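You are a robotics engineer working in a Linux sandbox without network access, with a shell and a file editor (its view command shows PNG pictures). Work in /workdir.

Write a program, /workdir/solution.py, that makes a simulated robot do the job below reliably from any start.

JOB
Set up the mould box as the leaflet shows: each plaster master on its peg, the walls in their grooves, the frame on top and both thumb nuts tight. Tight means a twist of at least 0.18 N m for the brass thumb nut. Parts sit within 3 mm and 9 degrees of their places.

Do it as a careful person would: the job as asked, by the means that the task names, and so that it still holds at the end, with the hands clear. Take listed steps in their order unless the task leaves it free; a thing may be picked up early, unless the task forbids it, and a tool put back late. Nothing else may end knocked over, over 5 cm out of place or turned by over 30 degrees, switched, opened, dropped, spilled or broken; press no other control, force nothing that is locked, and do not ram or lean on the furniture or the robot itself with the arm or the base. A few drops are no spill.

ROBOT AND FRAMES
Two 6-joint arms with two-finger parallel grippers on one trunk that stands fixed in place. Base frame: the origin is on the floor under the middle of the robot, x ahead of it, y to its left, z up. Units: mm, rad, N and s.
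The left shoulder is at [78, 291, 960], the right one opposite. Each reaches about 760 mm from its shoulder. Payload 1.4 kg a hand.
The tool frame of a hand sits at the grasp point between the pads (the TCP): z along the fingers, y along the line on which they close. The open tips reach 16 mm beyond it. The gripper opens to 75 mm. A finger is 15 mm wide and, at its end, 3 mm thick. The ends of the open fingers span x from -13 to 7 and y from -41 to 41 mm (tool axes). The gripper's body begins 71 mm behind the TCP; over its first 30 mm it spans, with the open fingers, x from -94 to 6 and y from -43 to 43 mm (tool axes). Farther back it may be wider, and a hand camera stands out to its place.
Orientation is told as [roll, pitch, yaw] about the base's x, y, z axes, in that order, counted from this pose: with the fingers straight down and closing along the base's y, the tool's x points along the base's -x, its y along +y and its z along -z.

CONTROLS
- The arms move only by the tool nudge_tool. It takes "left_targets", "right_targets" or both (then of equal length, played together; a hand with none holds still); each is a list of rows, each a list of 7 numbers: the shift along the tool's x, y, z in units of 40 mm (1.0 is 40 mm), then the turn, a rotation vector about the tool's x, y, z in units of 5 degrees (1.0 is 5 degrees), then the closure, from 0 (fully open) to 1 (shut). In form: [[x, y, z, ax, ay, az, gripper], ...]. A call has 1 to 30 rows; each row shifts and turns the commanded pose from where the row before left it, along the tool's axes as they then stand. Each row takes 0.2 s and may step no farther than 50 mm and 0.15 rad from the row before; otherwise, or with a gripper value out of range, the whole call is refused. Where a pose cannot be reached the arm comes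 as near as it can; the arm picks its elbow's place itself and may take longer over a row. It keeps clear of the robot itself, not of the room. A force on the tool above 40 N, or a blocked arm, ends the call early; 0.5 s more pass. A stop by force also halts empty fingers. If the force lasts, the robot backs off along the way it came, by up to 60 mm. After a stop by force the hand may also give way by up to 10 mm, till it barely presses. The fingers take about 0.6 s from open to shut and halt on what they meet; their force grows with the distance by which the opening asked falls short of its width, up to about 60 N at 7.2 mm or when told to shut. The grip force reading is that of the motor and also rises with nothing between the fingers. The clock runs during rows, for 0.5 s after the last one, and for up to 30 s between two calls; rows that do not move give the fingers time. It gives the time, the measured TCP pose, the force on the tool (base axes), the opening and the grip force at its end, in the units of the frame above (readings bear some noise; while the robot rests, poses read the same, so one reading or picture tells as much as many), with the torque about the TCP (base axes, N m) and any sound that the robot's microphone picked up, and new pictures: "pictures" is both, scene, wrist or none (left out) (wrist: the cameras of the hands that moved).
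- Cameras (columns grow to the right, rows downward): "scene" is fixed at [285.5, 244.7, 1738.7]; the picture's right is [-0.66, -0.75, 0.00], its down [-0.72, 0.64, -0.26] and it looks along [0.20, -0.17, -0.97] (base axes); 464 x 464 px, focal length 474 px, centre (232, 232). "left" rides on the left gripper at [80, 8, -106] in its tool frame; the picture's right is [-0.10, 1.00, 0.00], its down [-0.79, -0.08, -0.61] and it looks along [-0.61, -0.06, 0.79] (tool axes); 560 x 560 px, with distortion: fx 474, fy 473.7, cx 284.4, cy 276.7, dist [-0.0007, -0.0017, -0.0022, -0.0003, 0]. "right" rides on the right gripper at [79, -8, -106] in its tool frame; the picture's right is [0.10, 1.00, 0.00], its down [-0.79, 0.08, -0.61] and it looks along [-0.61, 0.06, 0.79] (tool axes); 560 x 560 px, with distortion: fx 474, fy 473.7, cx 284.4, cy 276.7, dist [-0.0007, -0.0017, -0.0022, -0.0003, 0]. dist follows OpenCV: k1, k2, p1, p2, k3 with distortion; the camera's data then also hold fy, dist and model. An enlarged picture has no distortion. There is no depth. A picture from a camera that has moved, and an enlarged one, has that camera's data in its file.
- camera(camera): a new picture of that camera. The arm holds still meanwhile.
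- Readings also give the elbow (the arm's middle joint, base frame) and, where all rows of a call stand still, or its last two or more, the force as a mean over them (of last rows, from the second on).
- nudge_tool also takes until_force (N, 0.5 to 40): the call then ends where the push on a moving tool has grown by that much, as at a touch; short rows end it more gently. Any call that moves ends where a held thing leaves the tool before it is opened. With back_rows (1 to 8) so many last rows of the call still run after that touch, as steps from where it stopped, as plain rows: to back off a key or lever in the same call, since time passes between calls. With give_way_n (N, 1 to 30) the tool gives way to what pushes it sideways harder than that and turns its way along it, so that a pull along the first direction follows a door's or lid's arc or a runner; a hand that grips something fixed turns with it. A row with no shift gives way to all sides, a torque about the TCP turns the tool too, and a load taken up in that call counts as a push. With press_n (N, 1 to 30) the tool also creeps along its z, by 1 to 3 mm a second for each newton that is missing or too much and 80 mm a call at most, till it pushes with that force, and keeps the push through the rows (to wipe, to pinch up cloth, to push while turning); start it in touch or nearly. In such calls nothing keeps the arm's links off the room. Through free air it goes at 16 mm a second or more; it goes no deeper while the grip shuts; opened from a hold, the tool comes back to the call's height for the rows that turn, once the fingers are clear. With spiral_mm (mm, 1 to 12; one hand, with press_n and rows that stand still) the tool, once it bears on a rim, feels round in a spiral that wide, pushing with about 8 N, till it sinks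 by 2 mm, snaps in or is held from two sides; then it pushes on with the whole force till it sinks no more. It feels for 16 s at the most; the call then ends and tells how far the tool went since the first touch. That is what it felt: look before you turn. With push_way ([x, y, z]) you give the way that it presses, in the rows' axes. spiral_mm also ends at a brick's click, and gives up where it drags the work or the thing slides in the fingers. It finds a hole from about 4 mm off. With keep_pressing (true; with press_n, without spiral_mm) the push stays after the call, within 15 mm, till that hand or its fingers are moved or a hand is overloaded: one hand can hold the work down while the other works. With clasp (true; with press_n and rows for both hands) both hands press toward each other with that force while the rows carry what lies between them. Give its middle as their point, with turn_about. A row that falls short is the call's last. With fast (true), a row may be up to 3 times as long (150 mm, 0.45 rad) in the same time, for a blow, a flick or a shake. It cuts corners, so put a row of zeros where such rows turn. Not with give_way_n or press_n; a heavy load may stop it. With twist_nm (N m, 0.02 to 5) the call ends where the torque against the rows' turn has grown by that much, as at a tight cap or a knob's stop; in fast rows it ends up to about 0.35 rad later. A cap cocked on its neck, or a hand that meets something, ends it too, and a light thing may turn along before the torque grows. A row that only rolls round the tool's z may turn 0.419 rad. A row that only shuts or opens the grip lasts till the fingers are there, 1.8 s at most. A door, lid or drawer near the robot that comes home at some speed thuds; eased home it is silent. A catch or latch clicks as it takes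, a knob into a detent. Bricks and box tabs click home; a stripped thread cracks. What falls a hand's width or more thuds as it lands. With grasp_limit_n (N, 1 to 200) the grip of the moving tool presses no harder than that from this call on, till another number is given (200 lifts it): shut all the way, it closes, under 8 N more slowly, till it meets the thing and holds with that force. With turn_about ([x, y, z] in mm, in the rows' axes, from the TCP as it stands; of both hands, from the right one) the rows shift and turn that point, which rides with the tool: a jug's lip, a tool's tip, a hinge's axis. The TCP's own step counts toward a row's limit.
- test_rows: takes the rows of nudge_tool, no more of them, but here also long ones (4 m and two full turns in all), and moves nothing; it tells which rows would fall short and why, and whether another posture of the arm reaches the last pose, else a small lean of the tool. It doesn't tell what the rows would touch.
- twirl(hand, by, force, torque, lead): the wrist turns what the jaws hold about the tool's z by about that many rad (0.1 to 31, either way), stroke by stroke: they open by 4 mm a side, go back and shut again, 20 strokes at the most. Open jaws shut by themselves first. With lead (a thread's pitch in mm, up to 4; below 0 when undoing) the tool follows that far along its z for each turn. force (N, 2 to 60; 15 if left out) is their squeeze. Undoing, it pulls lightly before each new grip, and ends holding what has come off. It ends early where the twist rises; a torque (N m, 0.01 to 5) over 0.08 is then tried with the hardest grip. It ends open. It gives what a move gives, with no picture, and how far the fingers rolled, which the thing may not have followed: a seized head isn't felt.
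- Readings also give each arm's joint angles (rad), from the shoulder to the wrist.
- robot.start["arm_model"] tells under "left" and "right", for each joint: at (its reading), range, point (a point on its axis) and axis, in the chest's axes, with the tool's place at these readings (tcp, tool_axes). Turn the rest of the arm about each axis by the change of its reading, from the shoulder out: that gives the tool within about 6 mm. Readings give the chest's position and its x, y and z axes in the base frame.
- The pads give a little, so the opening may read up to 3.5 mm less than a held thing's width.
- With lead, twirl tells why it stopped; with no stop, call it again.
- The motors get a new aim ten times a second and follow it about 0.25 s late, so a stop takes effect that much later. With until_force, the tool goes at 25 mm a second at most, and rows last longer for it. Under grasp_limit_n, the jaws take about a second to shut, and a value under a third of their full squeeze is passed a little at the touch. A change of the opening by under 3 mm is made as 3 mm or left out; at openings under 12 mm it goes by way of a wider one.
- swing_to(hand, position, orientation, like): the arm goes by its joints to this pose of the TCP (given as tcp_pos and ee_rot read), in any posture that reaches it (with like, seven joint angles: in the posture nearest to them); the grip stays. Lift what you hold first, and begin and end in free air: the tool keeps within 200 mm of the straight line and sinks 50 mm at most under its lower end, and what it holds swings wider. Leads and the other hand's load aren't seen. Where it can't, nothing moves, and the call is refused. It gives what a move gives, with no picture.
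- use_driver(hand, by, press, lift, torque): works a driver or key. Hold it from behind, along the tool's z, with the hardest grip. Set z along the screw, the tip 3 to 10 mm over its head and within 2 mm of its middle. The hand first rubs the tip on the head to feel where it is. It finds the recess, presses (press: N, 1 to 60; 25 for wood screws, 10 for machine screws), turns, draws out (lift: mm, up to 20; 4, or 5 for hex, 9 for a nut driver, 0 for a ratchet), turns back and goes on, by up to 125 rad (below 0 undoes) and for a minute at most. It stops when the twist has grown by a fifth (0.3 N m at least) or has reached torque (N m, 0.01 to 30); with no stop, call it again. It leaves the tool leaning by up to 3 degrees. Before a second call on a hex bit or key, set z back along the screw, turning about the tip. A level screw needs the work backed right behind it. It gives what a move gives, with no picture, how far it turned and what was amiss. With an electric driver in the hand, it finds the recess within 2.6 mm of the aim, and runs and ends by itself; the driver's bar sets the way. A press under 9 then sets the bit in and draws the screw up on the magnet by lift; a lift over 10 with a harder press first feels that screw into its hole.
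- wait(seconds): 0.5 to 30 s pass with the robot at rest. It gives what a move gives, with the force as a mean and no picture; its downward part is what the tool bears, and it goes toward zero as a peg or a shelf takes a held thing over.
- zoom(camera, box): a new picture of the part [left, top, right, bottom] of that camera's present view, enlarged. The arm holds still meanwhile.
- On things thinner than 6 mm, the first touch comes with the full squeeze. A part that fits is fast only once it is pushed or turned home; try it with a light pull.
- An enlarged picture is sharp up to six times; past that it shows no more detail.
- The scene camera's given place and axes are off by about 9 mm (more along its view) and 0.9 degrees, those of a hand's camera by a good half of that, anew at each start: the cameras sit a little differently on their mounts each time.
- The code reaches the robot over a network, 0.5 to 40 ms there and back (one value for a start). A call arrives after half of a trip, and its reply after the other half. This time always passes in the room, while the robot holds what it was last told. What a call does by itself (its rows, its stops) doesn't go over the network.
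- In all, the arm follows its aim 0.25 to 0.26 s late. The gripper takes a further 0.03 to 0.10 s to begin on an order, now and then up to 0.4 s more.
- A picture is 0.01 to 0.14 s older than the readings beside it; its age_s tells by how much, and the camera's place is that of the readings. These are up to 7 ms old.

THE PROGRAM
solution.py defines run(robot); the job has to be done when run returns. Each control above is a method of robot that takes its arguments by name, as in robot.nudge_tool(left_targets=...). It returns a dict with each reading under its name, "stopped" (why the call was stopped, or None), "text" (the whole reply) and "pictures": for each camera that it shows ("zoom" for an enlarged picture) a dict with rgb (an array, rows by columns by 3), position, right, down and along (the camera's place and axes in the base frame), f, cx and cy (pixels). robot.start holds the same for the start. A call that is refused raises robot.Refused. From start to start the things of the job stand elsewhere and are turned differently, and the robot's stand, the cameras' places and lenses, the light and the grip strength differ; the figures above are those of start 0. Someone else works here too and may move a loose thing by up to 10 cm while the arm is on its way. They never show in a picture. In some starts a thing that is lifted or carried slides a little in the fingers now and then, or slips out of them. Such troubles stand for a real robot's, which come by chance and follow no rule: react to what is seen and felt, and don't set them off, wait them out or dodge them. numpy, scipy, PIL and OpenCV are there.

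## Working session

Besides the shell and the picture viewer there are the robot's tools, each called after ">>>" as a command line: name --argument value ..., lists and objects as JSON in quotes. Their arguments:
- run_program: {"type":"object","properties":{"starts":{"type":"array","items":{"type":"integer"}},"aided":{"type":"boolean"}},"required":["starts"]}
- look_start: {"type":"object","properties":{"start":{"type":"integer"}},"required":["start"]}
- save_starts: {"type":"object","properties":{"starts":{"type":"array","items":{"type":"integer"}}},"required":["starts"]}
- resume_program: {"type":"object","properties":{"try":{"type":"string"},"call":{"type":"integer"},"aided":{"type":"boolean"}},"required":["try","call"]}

Start 0 reads:
t: 0.0
left_tcp_pos: [299.5, 145.5, 966.5]
left_ee_rot: [-0.01, 0.007, -0.007]
left_force: [-0.2, -0.4, -0.2]
left_torque: [-0.01, -0.01, -0.01]
left_width: 74.9
left_grasp_force: 0.0
left_joint angles: [0.494, 0.195, 0.0, 1.665, 1.281, 1.559, 0.487]
left_elbow: [123.1, 266.1, 1219.0]
right_tcp_pos: [257.3, -82.9, 1014.5]
right_ee_rot: [0.009, 0.007, 0.014]
right_force: [-0.6, -0.5, -0.3]
right_torque: [0.01, -0.02, 0.01]
right_width: 74.9
right_grasp_force: 0.1
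right_joint angles: [0.728, 0.211, 0.0, 1.454, 1.477, 1.559, 0.714]
right_elbow: [115.8, -250.1, 1218.0]
chest position: [0.1, -0.1, 960.1]
chest axes: [[1.0, -0.0004, 0.0], [0.0004, 1.0, 0.0], [0.0, 0.0, 1.0]]
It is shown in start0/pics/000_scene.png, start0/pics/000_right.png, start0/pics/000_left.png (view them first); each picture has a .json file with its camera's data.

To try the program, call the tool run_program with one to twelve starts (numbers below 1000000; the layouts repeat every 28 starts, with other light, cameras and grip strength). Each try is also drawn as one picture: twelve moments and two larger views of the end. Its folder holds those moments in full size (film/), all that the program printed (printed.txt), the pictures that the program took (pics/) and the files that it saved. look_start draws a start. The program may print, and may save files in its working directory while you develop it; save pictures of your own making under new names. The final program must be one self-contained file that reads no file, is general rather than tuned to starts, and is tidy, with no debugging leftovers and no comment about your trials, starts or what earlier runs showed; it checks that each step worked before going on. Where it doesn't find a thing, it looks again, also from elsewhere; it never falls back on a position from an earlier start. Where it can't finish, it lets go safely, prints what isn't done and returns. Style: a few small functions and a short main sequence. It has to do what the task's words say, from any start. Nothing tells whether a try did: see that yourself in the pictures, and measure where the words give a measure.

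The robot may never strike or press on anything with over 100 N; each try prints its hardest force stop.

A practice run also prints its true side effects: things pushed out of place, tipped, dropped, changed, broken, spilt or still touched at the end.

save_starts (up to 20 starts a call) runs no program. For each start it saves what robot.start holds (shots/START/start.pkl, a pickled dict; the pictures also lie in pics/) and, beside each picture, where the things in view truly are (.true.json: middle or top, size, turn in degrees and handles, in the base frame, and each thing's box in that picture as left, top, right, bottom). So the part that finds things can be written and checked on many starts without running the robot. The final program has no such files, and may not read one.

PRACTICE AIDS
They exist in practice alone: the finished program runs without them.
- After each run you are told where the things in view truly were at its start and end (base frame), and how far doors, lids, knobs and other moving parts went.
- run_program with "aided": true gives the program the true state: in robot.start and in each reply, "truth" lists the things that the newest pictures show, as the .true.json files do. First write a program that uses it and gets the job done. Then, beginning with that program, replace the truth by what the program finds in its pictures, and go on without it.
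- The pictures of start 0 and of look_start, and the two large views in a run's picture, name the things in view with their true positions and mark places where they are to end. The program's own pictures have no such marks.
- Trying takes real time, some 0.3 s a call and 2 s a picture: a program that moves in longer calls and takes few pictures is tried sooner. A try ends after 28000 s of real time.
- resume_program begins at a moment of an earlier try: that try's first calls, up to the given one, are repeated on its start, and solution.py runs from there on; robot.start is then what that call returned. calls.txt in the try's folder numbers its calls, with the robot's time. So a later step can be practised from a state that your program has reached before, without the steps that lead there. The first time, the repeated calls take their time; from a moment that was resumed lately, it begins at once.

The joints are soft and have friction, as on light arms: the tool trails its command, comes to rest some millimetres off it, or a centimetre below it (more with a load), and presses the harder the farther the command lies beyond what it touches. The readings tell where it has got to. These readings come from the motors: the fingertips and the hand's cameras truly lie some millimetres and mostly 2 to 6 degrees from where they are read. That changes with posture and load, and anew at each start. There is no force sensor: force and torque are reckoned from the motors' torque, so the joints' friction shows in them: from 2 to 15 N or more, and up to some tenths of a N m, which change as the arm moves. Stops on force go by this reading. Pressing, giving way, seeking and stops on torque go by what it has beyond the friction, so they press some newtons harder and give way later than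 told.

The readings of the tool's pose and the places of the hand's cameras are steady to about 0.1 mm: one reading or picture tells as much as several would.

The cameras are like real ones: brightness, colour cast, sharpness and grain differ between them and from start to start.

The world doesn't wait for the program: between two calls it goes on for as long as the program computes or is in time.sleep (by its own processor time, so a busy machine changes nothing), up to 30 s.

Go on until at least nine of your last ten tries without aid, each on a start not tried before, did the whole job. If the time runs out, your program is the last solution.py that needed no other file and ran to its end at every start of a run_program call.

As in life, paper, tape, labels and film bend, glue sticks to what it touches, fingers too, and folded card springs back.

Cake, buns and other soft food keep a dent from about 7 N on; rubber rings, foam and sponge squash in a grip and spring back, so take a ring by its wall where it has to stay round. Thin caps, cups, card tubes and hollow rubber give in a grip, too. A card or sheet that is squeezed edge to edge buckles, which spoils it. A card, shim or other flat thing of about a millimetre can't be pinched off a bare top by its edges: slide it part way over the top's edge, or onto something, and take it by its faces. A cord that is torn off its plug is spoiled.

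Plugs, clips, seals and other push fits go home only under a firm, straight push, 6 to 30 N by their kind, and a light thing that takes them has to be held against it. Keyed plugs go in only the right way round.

```bash
cd /workdir; ls -laR . | head -50; cat start0/pics/*.json; nproc; free -g; python3 -c "import cv2, scipy, numpy; print(cv2.__version__, scipy.__version__, numpy.__version__)"
```

```text
.:
total 16
drwxr-xr-x  4 agent agent 4096 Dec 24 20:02 .
drwxr-xr-x 22 root  root  4096 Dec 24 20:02 ..
drwxr-xr-x  2 agent agent 4096 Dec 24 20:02 pics
drwxr-xr-x  3 agent agent 4096 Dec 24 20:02 start0

./pics:
total 8
drwxr-xr-x 2 agent agent 4096 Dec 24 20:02 .
drwxr-xr-x 4 agent agent 4096 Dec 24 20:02 ..

./start0:
total 12
drwxr-xr-x 3 agent agent 4096 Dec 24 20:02 .
drwxr-xr-x 4 agent agent 4096 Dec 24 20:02 ..
drwxr-xr-x 2 agent agent 4096 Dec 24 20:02 pics

./start0/pics:
total 1240
drwxr-xr-x 2 agent agent   4096 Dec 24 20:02 .
drwxr-xr-x 3 agent agent   4096 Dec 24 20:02 ..
-rw-r--r-- 1 agent agent    279 Jan  1  1970 000_left.json
-rw-r--r-- 1 agent agent 376462 Jan  1  1970 000_left.png
-rw-r--r-- 1 agent agent    276 Jan  1  1970 000_right.json
-rw-r--r-- 1 agent agent 441513 Jan  1  1970 000_right.png
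-rw-r--r-- 1 agent agent    195 Jan  1  1970 000_scene.json
-rw-r--r-- 1 agent agent 429152 Jan  1  1970 000_scene.png
{"position": [220.6, 155.1, 1073.0], "right": [0.1039, 0.9946, -0.0112], "down": [0.7898, -0.0756, 0.6087], "along": [0.6045, -0.0721, -0.7934], "f": 474.0, "cx": 284.4, "cy": 276.7, "fy": 473.7, "dist": [-0.0007, -0.0017, -0.0022, -0.0003, 0], "model": "radial", "age_s": 0.042}{"position": [178.7, -92.8, 1122.0], "right": [-0.1117, 0.9937, 0.0093], "down": [0.7896, 0.0831, 0.608], "along": [0.6035, 0.0754, -0.7938], "f": 474.0, "cx": 284.4, "cy": 276.7, "fy": 473.7, "dist": [-0.0007, -0.0017, -0.0022, -0.0003, 0], "model": "radial", "age_s": 0.023}{"position": [285.5, 244.7, 1738.7], "right": [-0.6611, -0.7503, 0.0], "down": [-0.7245, 0.6384, -0.26], "along": [0.1951, -0.1719, -0.9656], "f": 473.9, "cx": 232.0, "cy": 232.0, "age_s": 0.083}2
               total        used        free      shared  buff/cache   available
Mem:               3           0           3           0           0           3
Swap:              0           0           0
4.12.0 1.16.1 2.3.5
```

View /workdir/start0/pics/000_scene.png

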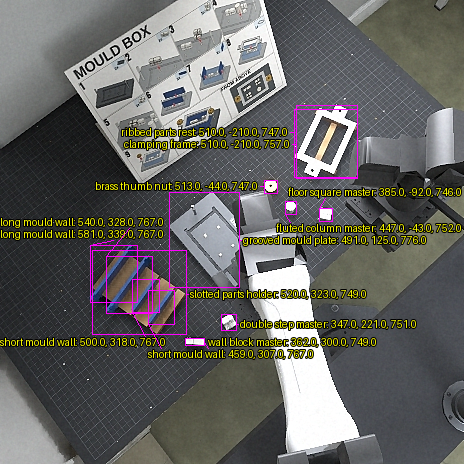

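View /workdir/start0/pics/000_right.png

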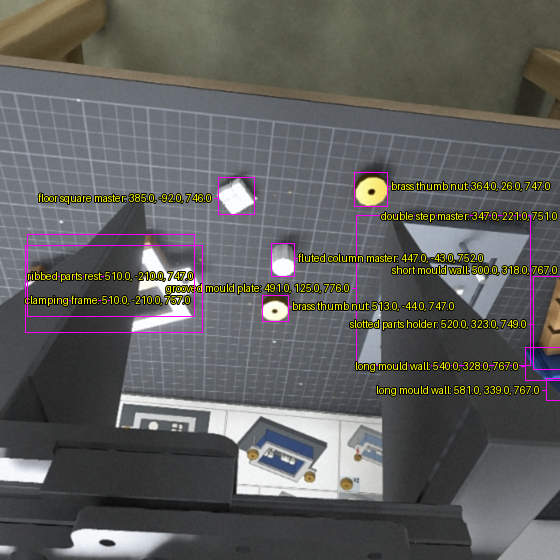

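View /workdir/start0/pics/000_left.png

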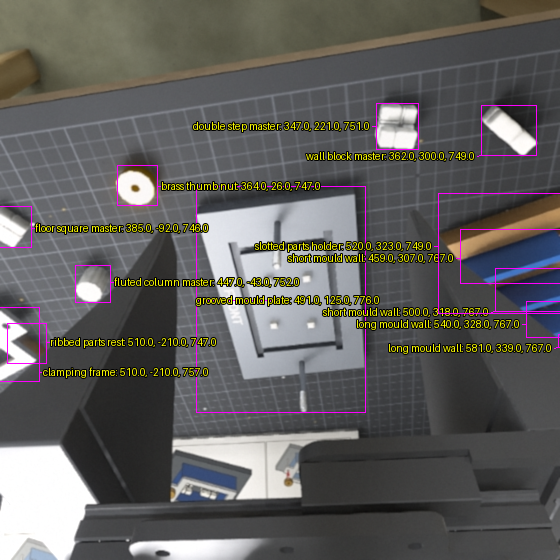

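>>> save_starts --starts '[0,1,2,3,4,5,6,7,8,9,10,11,12,13,14,15,16,17,18,19]'

```text
shots/0: start.pkl, pics/000_scene.true.json, pics/000_right.true.json, pics/000_left.true.json
shots/1: start.pkl, pics/000_scene.true.json, pics/000_right.true.json, pics/000_left.true.json
shots/2: start.pkl, pics/000_scene.true.json, pics/000_right.true.json, pics/000_left.true.json
shots/3: start.pkl, pics/000_scene.true.json, pics/000_right.true.json, pics/000_left.true.json
shots/4: start.pkl, pics/000_scene.true.json, pics/000_right.true.json, pics/000_left.true.json
shots/5: start.pkl, pics/000_scene.true.json, pics/000_right.true.json, pics/000_left.true.json
shots/6: start.pkl, pics/000_scene.true.json, pics/000_right.true.json, pics/000_left.true.json
shots/7: start.pkl, pics/000_scene.true.json, pics/000_right.true.json, pics/000_left.true.json
shots/8: start.pkl, pics/000_scene.true.json, pics/000_right.true.json, pics/000_left.true.json
shots/9: start.pkl, pics/000_scene.true.json, pics/000_right.true.json, pics/000_left.true.json
shots/10: start.pkl, pics/000_scene.true.json, pics/000_right.true.json, pics/000_left.true.json
shots/11: start.pkl, pics/000_scene.true.json, pics/000_right.true.json, pics/000_left.true.json
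shots/12: start.pkl, pics/000_scene.true.json, pics/000_right.true.json, pics/000_left.true.json
shots/13: start.pkl, pics/000_scene.true.json, pics/000_right.true.json, pics/000_left.true.json
shots/14: start.pkl, pics/000_scene.true.json, pics/000_right.true.json, pics/000_left.true.json
shots/15: start.pkl, pics/000_scene.true.json, pics/000_right.true.json, pics/000_left.true.json
shots/16: start.pkl, pics/000_scene.true.json, pics/000_right.true.json, pics/000_left.true.json
shots/17: start.pkl, pics/000_scene.true.json, pics/000_right.true.json, pics/000_left.true.json
shots/18: start.pkl, pics/000_scene.true.json, pics/000_right.true.json, pics/000_left.true.json
shots/19: start.pkl, pics/000_scene.true.json, pics/000_right.true.json, pics/000_left.true.json
```

>>> look_start --start 1

```text
t: 0.0
left_tcp_pos: [344.2, 266.6, 967.4]
left_ee_rot: [0.01, -0.002, -0.019]
left_force: [-0.4, -0.7, -0.4]
left_torque: [0.02, -0.01, -0.03]
left_width: 74.9
left_grasp_force: 0.0
left_joint angles: [0.11, 0.22, 0.0, 1.63, 1.29, 1.581, 0.091]
left_elbow: [137.0, 291.0, 1218.0]
right_tcp_pos: [267.4, -48.9, 968.8]
right_ee_rot: [-0.002, -0.011, 0.016]
right_force: [-0.4, -0.1, 0.0]
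right_torque: [0.02, 0.0, 0.02]
right_width: 74.9
right_grasp_force: 0.0
right_joint angles: [0.791, 0.316, 0.0, 1.501, 1.319, 1.578, 0.775]
right_elbow: [132.0, -227.9, 1211.1]
chest position: [0.1, 0.1, 959.8]
chest axes: [[1.0, -0.0004, 0.0], [0.0004, 1.0, 0.0], [0.0, 0.0, 1.0]]
pictures: runs/002_start1/pics/000_scene.png, runs/002_start1/pics/000_right.png, runs/002_start1/pics/000_left.png
```

```bash
cd /workdir; ls shots/0 shots/0/pics; cat shots/0/pics/000_scene.true.json; echo; python3 -c "
import pickle
s=pickle.load(open('shots/0/start.pkl','rb'))
for k,v in s.items():
    if k=='pictures':
        for c,p in v.items(): print(c,{a:(b if a!='rgb' else b.shape) for a,b in p.items()})
    else: print(k,repr(v))
"
```

```text
shots/0:
pics
start.pkl

shots/0/pics:
000_left.json
000_left.png
000_left.true.json
000_right.json
000_right.png
000_right.true.json
000_scene.json
000_scene.png
000_scene.true.json
{"time_s": 0.0, "things": [{"name": "grooved mould plate", "centre": [491.0, 125.0, 776.0], "size": [196.0, 124.0, 72.0], "yaw": 0.0, "tilt": 0, "foot_top_z": [740.0, 812.0], "box": [169, 192, 239, 287]}, {"name": "wall block master", "centre": [362.0, 300.0, 749.0], "size": [38.0, 13.0, 19.0], "yaw": -133.0, "tilt": 0, "foot_top_z": [740.0, 759.0], "box": [185, 338, 204, 345]}, {"name": "double step master", "centre": [347.0, 221.0, 751.0], "size": [25.0, 25.0, 22.0], "yaw": -102.0, "tilt": 0, "foot_top_z": [740.0, 762.0], "box": [221, 314, 236, 330]}, {"name": "fluted column master", "centre": [447.0, -43.0, 752.0], "size": [21.0, 21.0, 24.0], "yaw": -168.0, "tilt": 0, "foot_top_z": [740.0, 764.0], "box": [285, 201, 296, 214]}, {"name": "floor square master", "centre": [385.0, -92.0, 746.0], "size": [25.0, 25.0, 12.0], "yaw": -52.0, "tilt": 0, "foot_top_z":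 [740.0, 752.0], "box": [319, 208, 332, 221]}, {"name": "long mould wall", "centre": [581.0, 339.0, 767.0], "size": [136.0, 6.0, 44.0], "yaw": -75.0, "tilt": 0, "foot_top_z": [745.0, 789.0], "box": [90, 245, 137, 302]}, {"name": "short mould wall", "centre": [500.0, 318.0, 767.0], "size": [76.0, 6.0, 44.0], "yaw": -75.0, "tilt": 0, "foot_top_z": [745.0, 789.0], "box": [132, 279, 159, 312]}, {"name": "long mould wall", "centre": [540.0, 328.0, 767.0], "size": [136.0, 6.0, 44.0], "yaw": -75.0, "tilt": 0, "foot_top_z": [745.0, 789.0], "box": [106, 256, 152, 313]}, {"name": "short mould wall", "centre": [459.0, 307.0, 767.0], "size": [76.0, 6.0, 44.0], "yaw": -75.0, "tilt": 0, "foot_top_z": [745.0, 789.0], "box": [148, 290, 174, 324]}, {"name": "clamping frame", "centre": [510.0, -210.0, 757.0], "size": [184.0, 92.0, 6.0], "yaw": -66.0, "tilt": 0, "foot_top_z": [754.0, 760.0], "box": [296, 105, 357, 178]}, {"name": "brass thumb nut", "centre": [364.0, 26.0, 747.0], "size": [27.0, 27.0, 15.0], "yaw": -3.0, "tilt": 0, "foot_top_z": [740.0, 755.0]}, {"name": "brass thumb nut", "centre": [513.0, -44.0, 747.0], "size": [27.0, 27.0, 15.0], "yaw": 148.0, "tilt": 0, "foot_top_z": [740.0, 755.0], "box": [264, 180, 277, 193]}, {"name": "slotted parts holder", "centre": [520.0, 323.0, 749.0], "size": [100.0, 170.0, 19.0], "yaw": -75.0, "tilt": 0, "foot_top_z": [740.0, 759.0], "box": [92, 250, 186, 334]}, {"name": "ribbed parts rest", "centre": [510.0, -210.0, 747.0], "size": [132.0, 100.0, 14.0], "yaw": -66.0, "tilt": 0, "foot_top_z": [740.0, 754.0], "box": [294, 109, 357, 177]}]}
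stopped None
text 't: 0.0\nleft_tcp_pos: [299.5, 145.5, 966.5]\nleft_ee_rot: [-0.01, 0.007, -0.007]\nleft_force: [-0.2, -0.4, -0.2]\nleft_torque: [-0.01, -0.01, -0.01]\nleft_width: 74.9\nleft_grasp_force: 0.0\nleft_joint angles: [0.494, 0.195, 0.0, 1.665, 1.281, 1.559, 0.487]\nleft_elbow: [123.1, 266.1, 1219.0]\nright_tcp_pos: [257.3, -82.9, 1014.5]\nright_ee_rot: [0.009, 0.007, 0.014]\nright_force: [-0.6, -0.5, -0.3]\nright_torque: [0.01, -0.02, 0.01]\nright_width: 74.9\nright_grasp_force: 0.1\nright_joint angles: [0.728, 0.211, 0.0, 1.454, 1.477, 1.559, 0.714]\nright_elbow: [115.8, -250.1, 1218.0]\nchest position: [0.1, -0.1, 960.1]\nchest axes: [[1.0, -0.0004, 0.0], [0.0004, 1.0, 0.0], [0.0, 0.0, 1.0]]'
t 0.0
left_tcp_pos [299.5, 145.5, 966.5]
left_ee_rot [-0.01, 0.007, -0.007]
left_force [-0.2, -0.4, -0.2]
left_torque [-0.01, -0.01, -0.01]
left_width 74.9
left_grasp_force 0.0
left_joint angles [0.494, 0.195, 0.0, 1.665, 1.281, 1.559, 0.487]
left_elbow [123.1, 266.1, 1219.0]
right_tcp_pos [257.3, -82.9, 1014.5]
right_ee_rot [0.009, 0.007, 0.014]
right_force [-0.6, -0.5, -0.3]
right_torque [0.01, -0.02, 0.01]
right_width 74.9
right_grasp_force 0.1
right_joint angles [0.728, 0.211, 0.0, 1.454, 1.477, 1.559, 0.714]
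right_elbow [115.8, -250.1, 1218.0]
chest position [0.1, -0.1, 960.1]
chest axes [[1.0, -0.0004, 0.0], [0.0004, 1.0, 0.0], [0.0, 0.0, 1.0]]
scene {'position': array([ 285.5,  244.7, 1738.7]), 'right': array([-0.6611, -0.7503,  0.    ]), 'down': array([-0.7245,  0.6384, -0.26  ]), 'along': array([ 0.1951, -0.1719, -0.9656]), 'f': 473.9, 'cx': 232.0, 'cy': 232.0, 'age_s': 0.083, 'rgb': (464, 464, 3)}
right {'position': array([ 178.7,  -92.8, 1122. ]), 'right': array([-0.1117,  0.9937,  0.0093]), 'down': array([0.7896, 0.0831, 0.608 ]), 'along': array([ 0.6035,  0.0754, -0.7938]), 'f': 474.0, 'cx': 284.4, 'cy': 276.7, 'fy': 473.7, 'dist': array([-0.0007, -0.0017, -0.0022, -0.0003,  0.    ]), 'model': 'radial', 'age_s': 0.023, 'rgb': (560, 560, 3)}
left {'position': array([ 220.6,  155.1, 1073. ]), 'right': array([ 0.1039,  0.9946, -0.0112]), 'down': array([ 0.7898, -0.0756,  0.6087]), 'along': array([ 0.6045, -0.0721, -0.7934]), 'f': 474.0, 'cx': 284.4, 'cy': 276.7, 'fy': 473.7, 'dist': array([-0.0007, -0.0017, -0.0022, -0.0003,  0.    ]), 'model': 'radial', 'age_s': 0.042, 'rgb': (560, 560, 3)}
arm_model {'left': {'at': [0.49323, 0.19583, 0.0, 1.66504, 1.28177, 1.5584, 0.4866], 'range': [[-2.58309, 3.01942], [-1.53589, 2.05949], [0.0, 0.0], [0.03491, 3.05433], [-1.53589, 1.53589], [0.03491, 3.10669], [-2.05949, 2.05949]], 'point': [[60.0, 300.0, -40.9], [77.6, 290.5, 0.0], [77.6, 290.5, 0.0], [122.9, 266.2, 259.0], [344.7, 146.9, 246.4], [379.5, 128.2, 172.3], [344.5, 146.6, 137.1]], 'axis': [[0.0, 0.0, -1.0], [0.4735, 0.8808, 0.0], [0.0, 0.0, 0.0], [0.4735, 0.8808, 0.0], [0.4735, 0.8808, 0.0], [0.8808, -0.4735, -0.001], [0.0068, 0.0104, 0.9999]], 'slides': [False, False, False, False, False, False, False], 'tcp': [299.6, 145.5, 6.4], 'tool_axes': [[-1.0, 0.0067, 0.0067],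 [0.0066, 0.9999, -0.0105], [-0.0068, -0.0104, -0.9999]]}, 'right': {'at': [0.72798, 0.21136, 0.0, 1.45438, 1.47585, 1.5591, 0.71384], 'range': [[-2.58309, 3.01942], [-1.53589, 2.05949], [0.0, 0.0], [0.03491, 3.05433], [-1.53589, 1.53589], [0.03491, 3.10669], [-2.05949, 2.05949]], 'point': [[60.0, -300.0, -40.9], [74.9, -286.7, 0.0], [74.9, -286.7, 0.0], [116.3, -249.8, 258.1], [302.6, -83.7, 294.6], [332.1, -57.5, 220.6], [302.3, -83.5, 185.3]], 'axis': [[0.0, 0.0, 1.0], [-0.6654, 0.7465, 0.0], [0.0, 0.0, 0.0], [-0.6654, 0.7465, 0.0], [-0.6654, 0.7465, 0.0], [-0.7465, -0.6654, 0.0], [-0.0078, 0.0087, -0.9999]], 'slides': [False, False, False, False, False, False, False], 'tcp': [257.3, -82.9, 54.7], 'tool_axes': [[-0.9999, -0.0142, 0.0076], [-0.0141, 0.9999, 0.0088], [-0.0078, 0.0087, -0.9999]]}}
```

View /workdir/runs/002_start1/pics/000_scene.png

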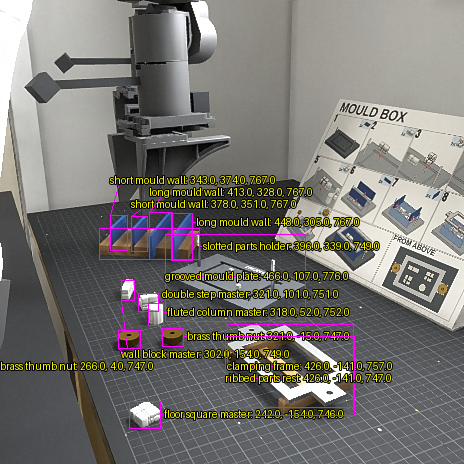

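>>> save_starts --starts '[20,21,22,23,24,25,26,27,28,29]'

```text
shots/20: start.pkl, pics/000_scene.true.json, pics/000_right.true.json, pics/000_left.true.json
shots/21: start.pkl, pics/000_scene.true.json, pics/000_right.true.json, pics/000_left.true.json
shots/22: start.pkl, pics/000_scene.true.json, pics/000_right.true.json, pics/000_left.true.json
shots/23: start.pkl, pics/000_scene.true.json, pics/000_right.true.json, pics/000_left.true.json
shots/24: start.pkl, pics/000_scene.true.json, pics/000_right.true.json, pics/000_left.true.json
shots/25: start.pkl, pics/000_scene.true.json, pics/000_right.true.json, pics/000_left.true.json
shots/26: start.pkl, pics/000_scene.true.json, pics/000_right.true.json, pics/000_left.true.json
shots/27: start.pkl, pics/000_scene.true.json, pics/000_right.true.json, pics/000_left.true.json
shots/28: start.pkl, pics/000_scene.true.json, pics/000_right.true.json, pics/000_left.true.json
shots/29: start.pkl, pics/000_scene.true.json, pics/000_right.true.json, pics/000_left.true.json
```

```bash
cd /workdir; mkdir -p dev v; cat > dev/mont.py <<'E'
import pickle,numpy as np,cv2,sys
def mont(ims,cols,path,sz=None):
    if sz: ims=[cv2.resize(i,(sz,sz),interpolation=cv2.INTER_AREA) for i in ims]
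    while len(ims)%cols: ims.append(np.zeros_like(ims[0]))
    M=np.vstack([np.hstack(ims[i:i+cols]) for i in range(0,len(ims),cols)])
    cv2.imwrite(path,M[:,:,::-1])
if __name__=='__main__':
  for a in (0,12):
    ims=[]
    for s in range(a,a+12):
        d=pickle.load(open(f'shots/{s}/start.pkl','rb'))
        p=d['pictures']['scene']; im=p['rgb'].copy()
        print(s,im.shape,p['position'],p['f'],d['pictures']['left']['rgb'].shape,d['pictures']['left']['f'],d['chest position'],d['left_tcp_pos'],d['right_tcp_pos'])
        im=cv2.resize(im,(464,464))
        cv2.putText(im,str(s),(5,25),0,1,(255,0,0),2); ims.append(im)
    mont(ims,4,f'v/scene{a}.png')
E
python3 dev/mont.py
```

```text
0 (464, 464, 3) [ 285.5  244.7 1738.7] 473.9 (560, 560, 3) 474.0 [0.1, -0.1, 960.1] [299.5, 145.5, 966.5] [257.3, -82.9, 1014.5]
1 (464, 464, 3) [ 129.7 -664.1 1137.7] 573.7 (560, 560, 3) 474.0 [0.1, 0.1, 959.8] [344.2, 266.6, 967.4] [267.4, -48.9, 968.8]
2 (464, 464, 3) [ 264.2  228.8 1789.2] 506.2 (560, 560, 3) 474.0 [-0.0, 0.1, 960.0] [226.1, 499.3, 964.7] [319.6, -83.8, 967.2]
3 (464, 464, 3) [ 214.9   40.  1770.1] 483.1 (560, 560, 3) 474.0 [0.0, 0.0, 960.1] [320.8, 452.2, 967.1] [270.3, 23.0, 966.3]
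4 (464, 464, 3) [ 187.7  184.  1726.6] 420.0 (560, 560, 3) 474.0 [-0.0, -0.2, 960.0] [343.9, 195.8, 966.3] [321.4, -86.9, 968.7]
5 (464, 464, 3) [ 120.1  410.  2070.7] 637.4 (560, 560, 3) 474.0 [0.0, 0.0, 960.0] [289.9, 164.0, 1010.4] [313.6, -109.0, 967.3]
6 (464, 464, 3) [  297.9 -1170.2  1117.9] 628.5 (560, 560, 3) 474.0 [0.0, 0.0, 960.2] [263.8, 463.4, 963.9] [296.5, -152.5, 965.8]
7 (464, 464, 3) [ 159.6  274.9 1745.5] 542.8 (560, 560, 3) 474.0 [0.0, -0.1, 960.1] [239.2, 495.2, 1017.8] [313.1, -112.1, 966.9]
8 (464, 464, 3) [ 119.8  473.6 1661.2] 610.2 (560, 560, 3) 474.0 [0.2, -0.0, 960.0] [236.6, 491.9, 964.7] [312.3, -112.9, 966.6]
9 (464, 464, 3) [  14.2  -61.8 2094.7] 607.1 (560, 560, 3) 474.0 [-0.1, 0.2, 960.1] [266.5, 464.1, 964.2] [315.7, -105.6, 966.0]
10 (464, 464, 3) [ 233.1 -145.5 1690.9] 497.5 (560, 560, 3) 474.0 [-0.1, 0.1, 960.1] [330.9, 263.0, 965.5] [267.3, -53.5, 966.2]
11 (464, 464, 3) [ 285.    -4.3 1778.4] 457.6 (560, 560, 3) 474.0 [0.0, 0.1, 960.0] [192.7, 518.8, 1010.4] [267.2, -40.6, 965.8]
12 (464, 464, 3) [  38.  -657.7 1942.8] 637.4 (560, 560, 3) 474.0 [-0.1, -0.1, 960.0] [235.6, 491.8, 963.9] [281.9, -430.3, 1002.5]
13 (464, 464, 3) [ -19.1  367.7 2013. ] 637.4 (560, 560, 3) 474.0 [-0.0, 0.2, 959.9] [210.5, 512.9, 964.1] [268.3, -54.4, 997.2]
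14 (464, 464, 3) [ 265.9  101.6 1774.9] 479.5 (560, 560, 3) 474.0 [-0.0, -0.0, 960.0] [268.8, 454.3, 963.9] [300.8, -141.0, 1013.5]
15 (464, 464, 3) [ 286.8  180.4 1718.6] 627.0 (560, 560, 3) 474.0 [-0.0, -0.1, 960.0] [340.6, 203.9, 966.2] [268.7, -42.6, 967.2]
16 (464, 464, 3) [ 108.3  -80.9 1727. ] 514.6 (560, 560, 3) 474.0 [-0.0, -0.1, 960.1] [317.8, 236.6, 1024.2] [267.6, -46.3, 999.4]
17 (464, 464, 3) [ 179.8 -165.6 1747. ] 485.5 (560, 560, 3) 474.0 [-0.0, -0.1, 960.0] [290.1, 168.5, 1019.5] [297.9, -148.7, 965.9]
18 (464, 464, 3) [ 257.1   25.7 1815.9] 393.5 (560, 560, 3) 474.0 [-0.1, -0.1, 959.9] [271.6, 450.6, 963.6] [356.8, -215.5, 966.2]
19 (464, 464, 3) [ 127.   289.6 2115.4] 572.8 (560, 560, 3) 474.0 [-0.1, -0.0, 960.1] [301.2, 142.5, 1014.8] [315.6, -101.6, 967.5]
20 (464, 464, 3) [ 159.7  198.4 1782. ] 440.4 (560, 560, 3) 474.0 [-0.0, -0.1, 959.9] [247.8, 481.2, 963.7] [310.7, -115.2, 967.4]
21 (464, 464, 3) [ -37.   344.  2075.5] 636.0 (560, 560, 3) 474.0 [0.1, -0.1, 960.1] [273.8, 336.5, 966.5] [270.8, 3.9, 968.4]
22 (464, 464, 3) [ 337.3  215.4 1761.9] 566.6 (560, 560, 3) 474.0 [-0.0, -0.1, 960.0] [205.3, 512.2, 963.9] [266.6, -38.9, 966.1]
23 (464, 464, 3) [ -28.7 -733.7 1138.7] 518.7 (560, 560, 3) 474.0 [-0.0, 0.1, 959.8] [347.0, 190.2, 966.8] [255.4, -93.4, 1015.5]
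```

View /workdir/v/scene0.png

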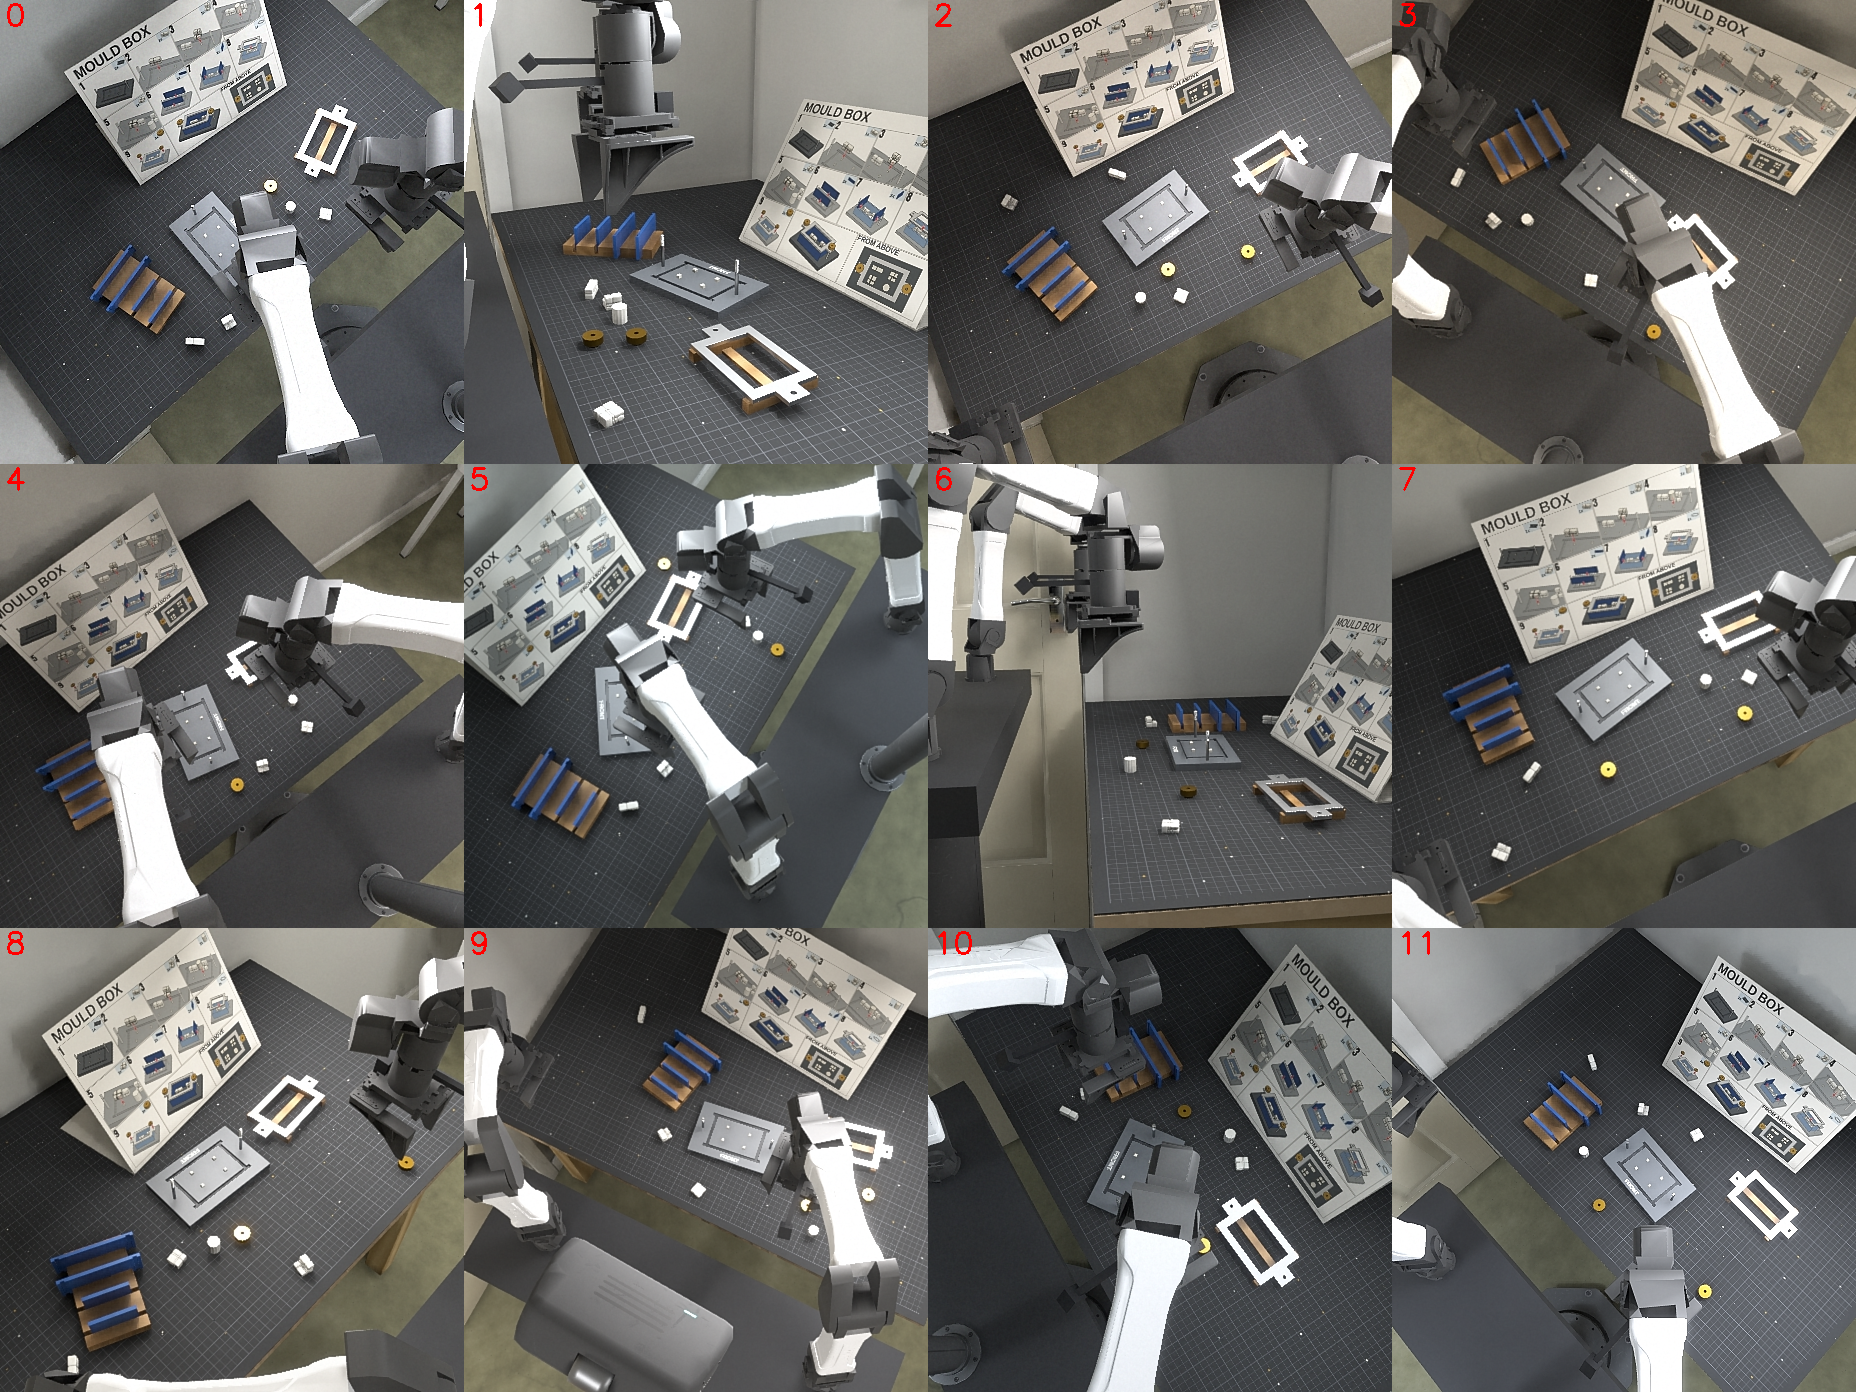

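```bash
cd /workdir; cat > dev/lay.py <<'E'
import json,glob,numpy as np
import cv2
ims=[]
for s in range(30):
    th={}
    for c in ('scene','left','right'):
        for t in json.load(open(f'shots/{s}/pics/000_{c}.true.json'))['things']:
            th[(t['name'],tuple(t['centre']))]=t
    im=np.full((260,440,3),255,np.uint8)
    P=lambda x,y:(int(220-y*0.36),int(255-x*0.36))
    o=[]
    for (n,c),t in sorted(th.items()):
        a=np.radians(t['yaw']);R=np.array([[np.cos(a),-np.sin(a)],[np.sin(a),np.cos(a)]])
        pts=[P(*(np.array(c[:2])+R@(np.array(q)*t['size'][:2]/2))) for q in ((1,1),(1,-1),(-1,-1),(-1,1))]
        col=(0,0,255) if 'wall' in n and 'mould' in n else (200,150,0) if 'nut' in n else (255,0,0) if 'master' in n else (0,160,0) if 'plate' in n else (0,0,0)
        cv2.polylines(im,[np.array(pts)],True,col,1)
        if 'plate' in n:
            cv2.line(im,P(*c[:2]),P(*(np.array(c[:2])+R@[0,-62])),col)
        if 'plate' in n or 'holder' in n or 'frame' in n: o.append(f"{n.split()[-1]} {c[0]:.0f},{c[1]:.0f} y{t['yaw']:.0f} {t['size']} z{t['foot_top_z'][0]}")
    print(s,len(th),' | '.join(o))
    for y in (300,-300): cv2.circle(im,P(60,y),3,(0,0,0),-1)
    cv2.putText(im,str(s),(5,25),0,1,(255,0,0),2);cv2.rectangle(im,(0,0),(439,259),(0,0,0))
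    ims.append(im)
from mont import mont
mont(ims[:28],4,'v/lay.png')
E
python3 dev/lay.py
```

```text
0 14 frame 510,-210 y-66 [184.0, 92.0, 6.0] z754.0 | plate 491,125 y0 [196.0, 124.0, 72.0] z740.0 | holder 520,323 y-75 [100.0, 170.0, 19.0] z740.0
1 14 frame 426,-141 y-84 [184.0, 92.0, 6.0] z754.0 | plate 466,107 y113 [196.0, 124.0, 72.0] z740.0 | holder 396,339 y-123 [100.0, 170.0, 19.0] z740.0Traceback (most recent call last):
  File "/workdir/dev/lay.py", line 13, in <module>
    a=np.radians(t['yaw']);R=np.array([[np.cos(a),-np.sin(a)],[np.sin(a),np.cos(a)]])
                 ~^^^^^^^
KeyError: 'yaw'
```

```bash
cd /workdir; sed -i "s/np.radians(t\['yaw'\])/np.radians(t.get('yaw',0))/; s/y{t\['yaw'\]:.0f} {t\['size'\]}/y{t.get('yaw')}/" dev/lay.py; python3 dev/lay.py; cat shots/2/pics/000_scene.true.json
```

```text
0 14 frame 510,-210 y-66.0 z754.0 | plate 491,125 y0.0 z740.0 | holder 520,323 y-75.0 z740.0
1 14 frame 426,-141 y-84.0 z754.0 | plate 466,107 y113.0 z740.0 | holder 396,339 y-123.0 z740.0
{"time_s": 0.0, "things": [{"name": "grooved mould plate", "centre": [557.0, 92.0, 776.0], "size": [196.0, 124.0, 72.0], "yaw": -79.0, "tilt": 0, "foot_top_z": [740.0, 812.0], "box": [174, 169, 281, 267]}, {"name": "wall block master", "centre": [683.0, 126.0, 749.0], "size": [38.0, 13.0, 19.0], "yaw": 45.0, "tilt": 0, "foot_top_z": [740.0, 759.0], "box": [180, 168, 198, 181]}, {"name": "double step master", "centre": [724.0, 362.0, 751.0], "size": [25.0, 25.0, 22.0], "yaw": -51.0, "tilt": 0, "foot_top_z": [740.0, 762.0], "box": [73, 194, 90, 211]}, {"name": "fluted column master", "centre": [413.0, 196.0, 752.0], "size": [21.0, 21.0, 24.0], "yaw": 174.0, "tilt": 0, "foot_top_z": [740.0, 764.0], "box": [207, 292, 218, 304]}, {"name": "floor square master", "centre":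 [382.0, 119.0, 746.0], "size": [25.0, 25.0, 12.0], "yaw": 131.0, "tilt": 0, "foot_top_z": [740.0, 752.0], "box": [245, 288, 260, 304]}, {"name": "long mould wall", "centre": [596.0, 360.0, 767.0], "size": [136.0, 6.0, 44.0], "yaw": -72.0, "tilt": 0, "foot_top_z": [745.0, 789.0], "box": [74, 227, 131, 277]}, {"name": "short mould wall", "centre": [517.0, 334.0, 767.0], "size": [76.0, 6.0, 44.0], "yaw": -72.0, "tilt": 0, "foot_top_z": [745.0, 789.0], "box": [113, 265, 145, 295]}, {"name": "long mould wall", "centre": [556.0, 347.0, 767.0], "size": [136.0, 6.0, 44.0], "yaw": -72.0, "tilt": 0, "foot_top_z": [745.0, 789.0], "box": [87, 241, 144, 292]}, {"name": "short mould wall", "centre": [477.0, 321.0, 767.0], "size": [76.0, 6.0, 44.0], "yaw": -72.0, "tilt": 0, "foot_top_z": [745.0, 789.0], "box": [126, 280, 159, 310]}, {"name": "clamping frame", "centre": [559.0, -189.0, 757.0], "size": [184.0, 92.0, 6.0], "yaw": -84.0, "tilt": 0, "foot_top_z": [754.0, 760.0], "box": [304, 130, 380, 194]}, {"name": "brass thumb nut", "centre": [403.0, -48.0, 747.0], "size": [27.0, 27.0, 15.0], "yaw": 37.0, "tilt": 0, "foot_top_z": [740.0, 755.0], "box": [313, 245, 327, 259]}, {"name": "brass thumb nut", "centre": [442.0, 120.0, 747.0], "size": [27.0, 27.0, 15.0], "yaw": 175.0, "tilt": 0, "foot_top_z": [740.0, 755.0], "box": [233, 263, 247, 277]}, {"name": "ribbed parts rest", "centre": [559.0, -189.0, 747.0], "size": [132.0, 100.0, 14.0], "yaw": -84.0, "tilt": 0, "foot_top_z": [740.0, 754.0], "box": [304, 131, 379, 197]}, {"name": "door", "centre": [-100.0, 672.0, 999.0], "handles": [[172.0, 592.0, 978.0]], "moves": "turns", "axis": [0.0, 0.0, -1.0], "pivot": [-492.0, 648.0, 1000.0], "now": 0.0, "shut_open": [0.0, 100.0], "box": [76, 424, 128, 464]}, {"name": "slotted parts holder", "centre":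 [537.0, 341.0, 749.0], "size": [100.0, 170.0, 19.0], "yaw": -72.0, "tilt": 0, "foot_top_z": [740.0, 759.0], "box": [79, 230, 170, 322]}]}Traceback (most recent call last):
  File "/workdir/dev/lay.py", line 14, in <module>
    pts=[P(*(np.array(c[:2])+R@(np.array(q)*t['size'][:2]/2))) for q in ((1,1),(1,-1),(-1,-1),(-1,1))]
                                            ~^^^^^^^^
KeyError: 'size'
```

View /workdir/v/lay.png

```text
The path /workdir/v/lay.png does not exist. Please provide a valid path.
```

```bash
cd /workdir; sed -i "s/            th\[(t/            if 'size' in t: th[(t/" dev/lay.py; python3 dev/lay.py
```

```text
0 14 frame 510,-210 y-66.0 z754.0 | plate 491,125 y0.0 z740.0 | holder 520,323 y-75.0 z740.0
1 14 frame 426,-141 y-84.0 z754.0 | plate 466,107 y113.0 z740.0 | holder 396,339 y-123.0 z740.0
2 14 frame 559,-189 y-84.0 z754.0 | plate 557,92 y-79.0 z740.0 | holder 537,341 y-72.0 z740.0
3 14 frame 430,-34 y-108.0 z754.0 | plate 443,191 y80.0 z740.0 | holder 432,410 y-118.0 z740.0
4 15 frame 486,-147 y-94.0 z754.0 | plate 426,85 y-14.0 z740.0 | holder 482,358 y-97.0 z740.0
5 14 frame 494,-130 y-83.0 z754.0 | plate 467,130 y127.0 z740.0 | holder 478,356 y-89.0 z740.0
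6 14 frame 624,-260 y-86.0 z754.0 | plate 525,28 y-92.0 z740.0 | holder 579,249 y-92.0 z740.0
7 13 frame 574,-170 y-90.0 z754.0 | plate 552,127 y-76.0 z740.0
8 14 frame 599,-170 y-84.0 z754.0 | plate 596,51 y87.0 z740.0 | holder 551,328 y-114.0 z740.0
9 14 frame 553,-190 y-79.0 z754.0 | plate 450,55 y-83.0 z740.0 | holder 542,243 y-102.0 z740.0
10 15 frame 488,-96 y-87.0 z754.0 | plate 366,143 y-146.0 z740.0 | holder 487,350 y-94.0 z740.0
11 14 frame 648,-81 y-92.0 z754.0 | plate 516,152 y-96.0 z740.0 | holder 476,409 y-89.0 z740.0
12 13 frame 594,-189 y-86.0 z754.0 | plate 464,142 y-9.0 z740.0 | holder 577,290 y-90.0 z740.0
13 14 frame 515,-75 y-85.0 z754.0 | plate 344,193 y-101.0 z740.0 | holder 535,374 y-83.0 z740.0
14 14 frame 553,-223 y-120.0 z754.0 | plate 555,12 y-136.0 z740.0 | holder 610,255 y-87.0 z740.0
15 14 frame 529,-143 y-76.0 z754.0 | plate 508,93 y-91.0 z740.0 | holder 430,314 y-88.0 z740.0
16 14 frame 497,-209 y-75.0 z754.0 | plate 558,102 y-94.0 z740.0 | holder 524,316 y-64.0 z740.0
17 14 frame 482,-266 y-82.0 z754.0 | plate 477,19 y101.0 z740.0 | holder 456,244 y-57.0 z740.0
18 14 frame 621,-280 y-85.0 z754.0 | plate 533,-59 y89.0 z740.0 | holder 524,217 y-74.0 z740.0
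19 14 frame 591,-169 y-93.0 z754.0 | plate 532,79 y34.0 z740.0 | holder 402,281 y-85.0 z740.0
20 14 frame 509,-152 y-81.0 z754.0 | plate 474,91 y102.0 z740.0 | holder 462,285 y-78.0 z740.0
21 14 frame 374,-124 y-84.0 z754.0 | plate 311,152 y-148.0 z740.0 | holder 394,389 y-102.0 z740.0
22 14 frame 641,-17 y-79.0 z754.0 | plate 554,203 y-94.0 z740.0 | holder 509,432 y-90.0 z740.0
23 14 frame 541,-202 y-83.0 z754.0 | plate 538,26 y80.0 z740.0 | holder 522,235 y-98.0 z740.0
24 15 frame 458,-103 y-86.0 z754.0 | plate 420,143 y23.0 z740.0 | holder 435,417 y-83.0 z740.0
25 14 frame 559,-109 y-93.0 z754.0 | plate 514,173 y-77.0 z740.0 | holder 505,434 y-116.0 z740.0
26 14 frame 523,-140 y-76.0 z754.0 | plate 392,133 y-157.0 z740.0 | holder 501,313 y-82.0 z740.0
27 14 frame 592,-182 y-117.0 z754.0 | plate 597,54 y88.0 z740.0 | holder 477,263 y-73.0 z740.0
28 14 frame 510,-210 y-66.0 z754.0 | plate 491,125 y0.0 z740.0 | holder 520,323 y-75.0 z740.0
29 14 frame 426,-141 y-84.0 z754.0 | plate 466,107 y113.0 z740.0 | holder 396,339 y-123.0 z740.0
```

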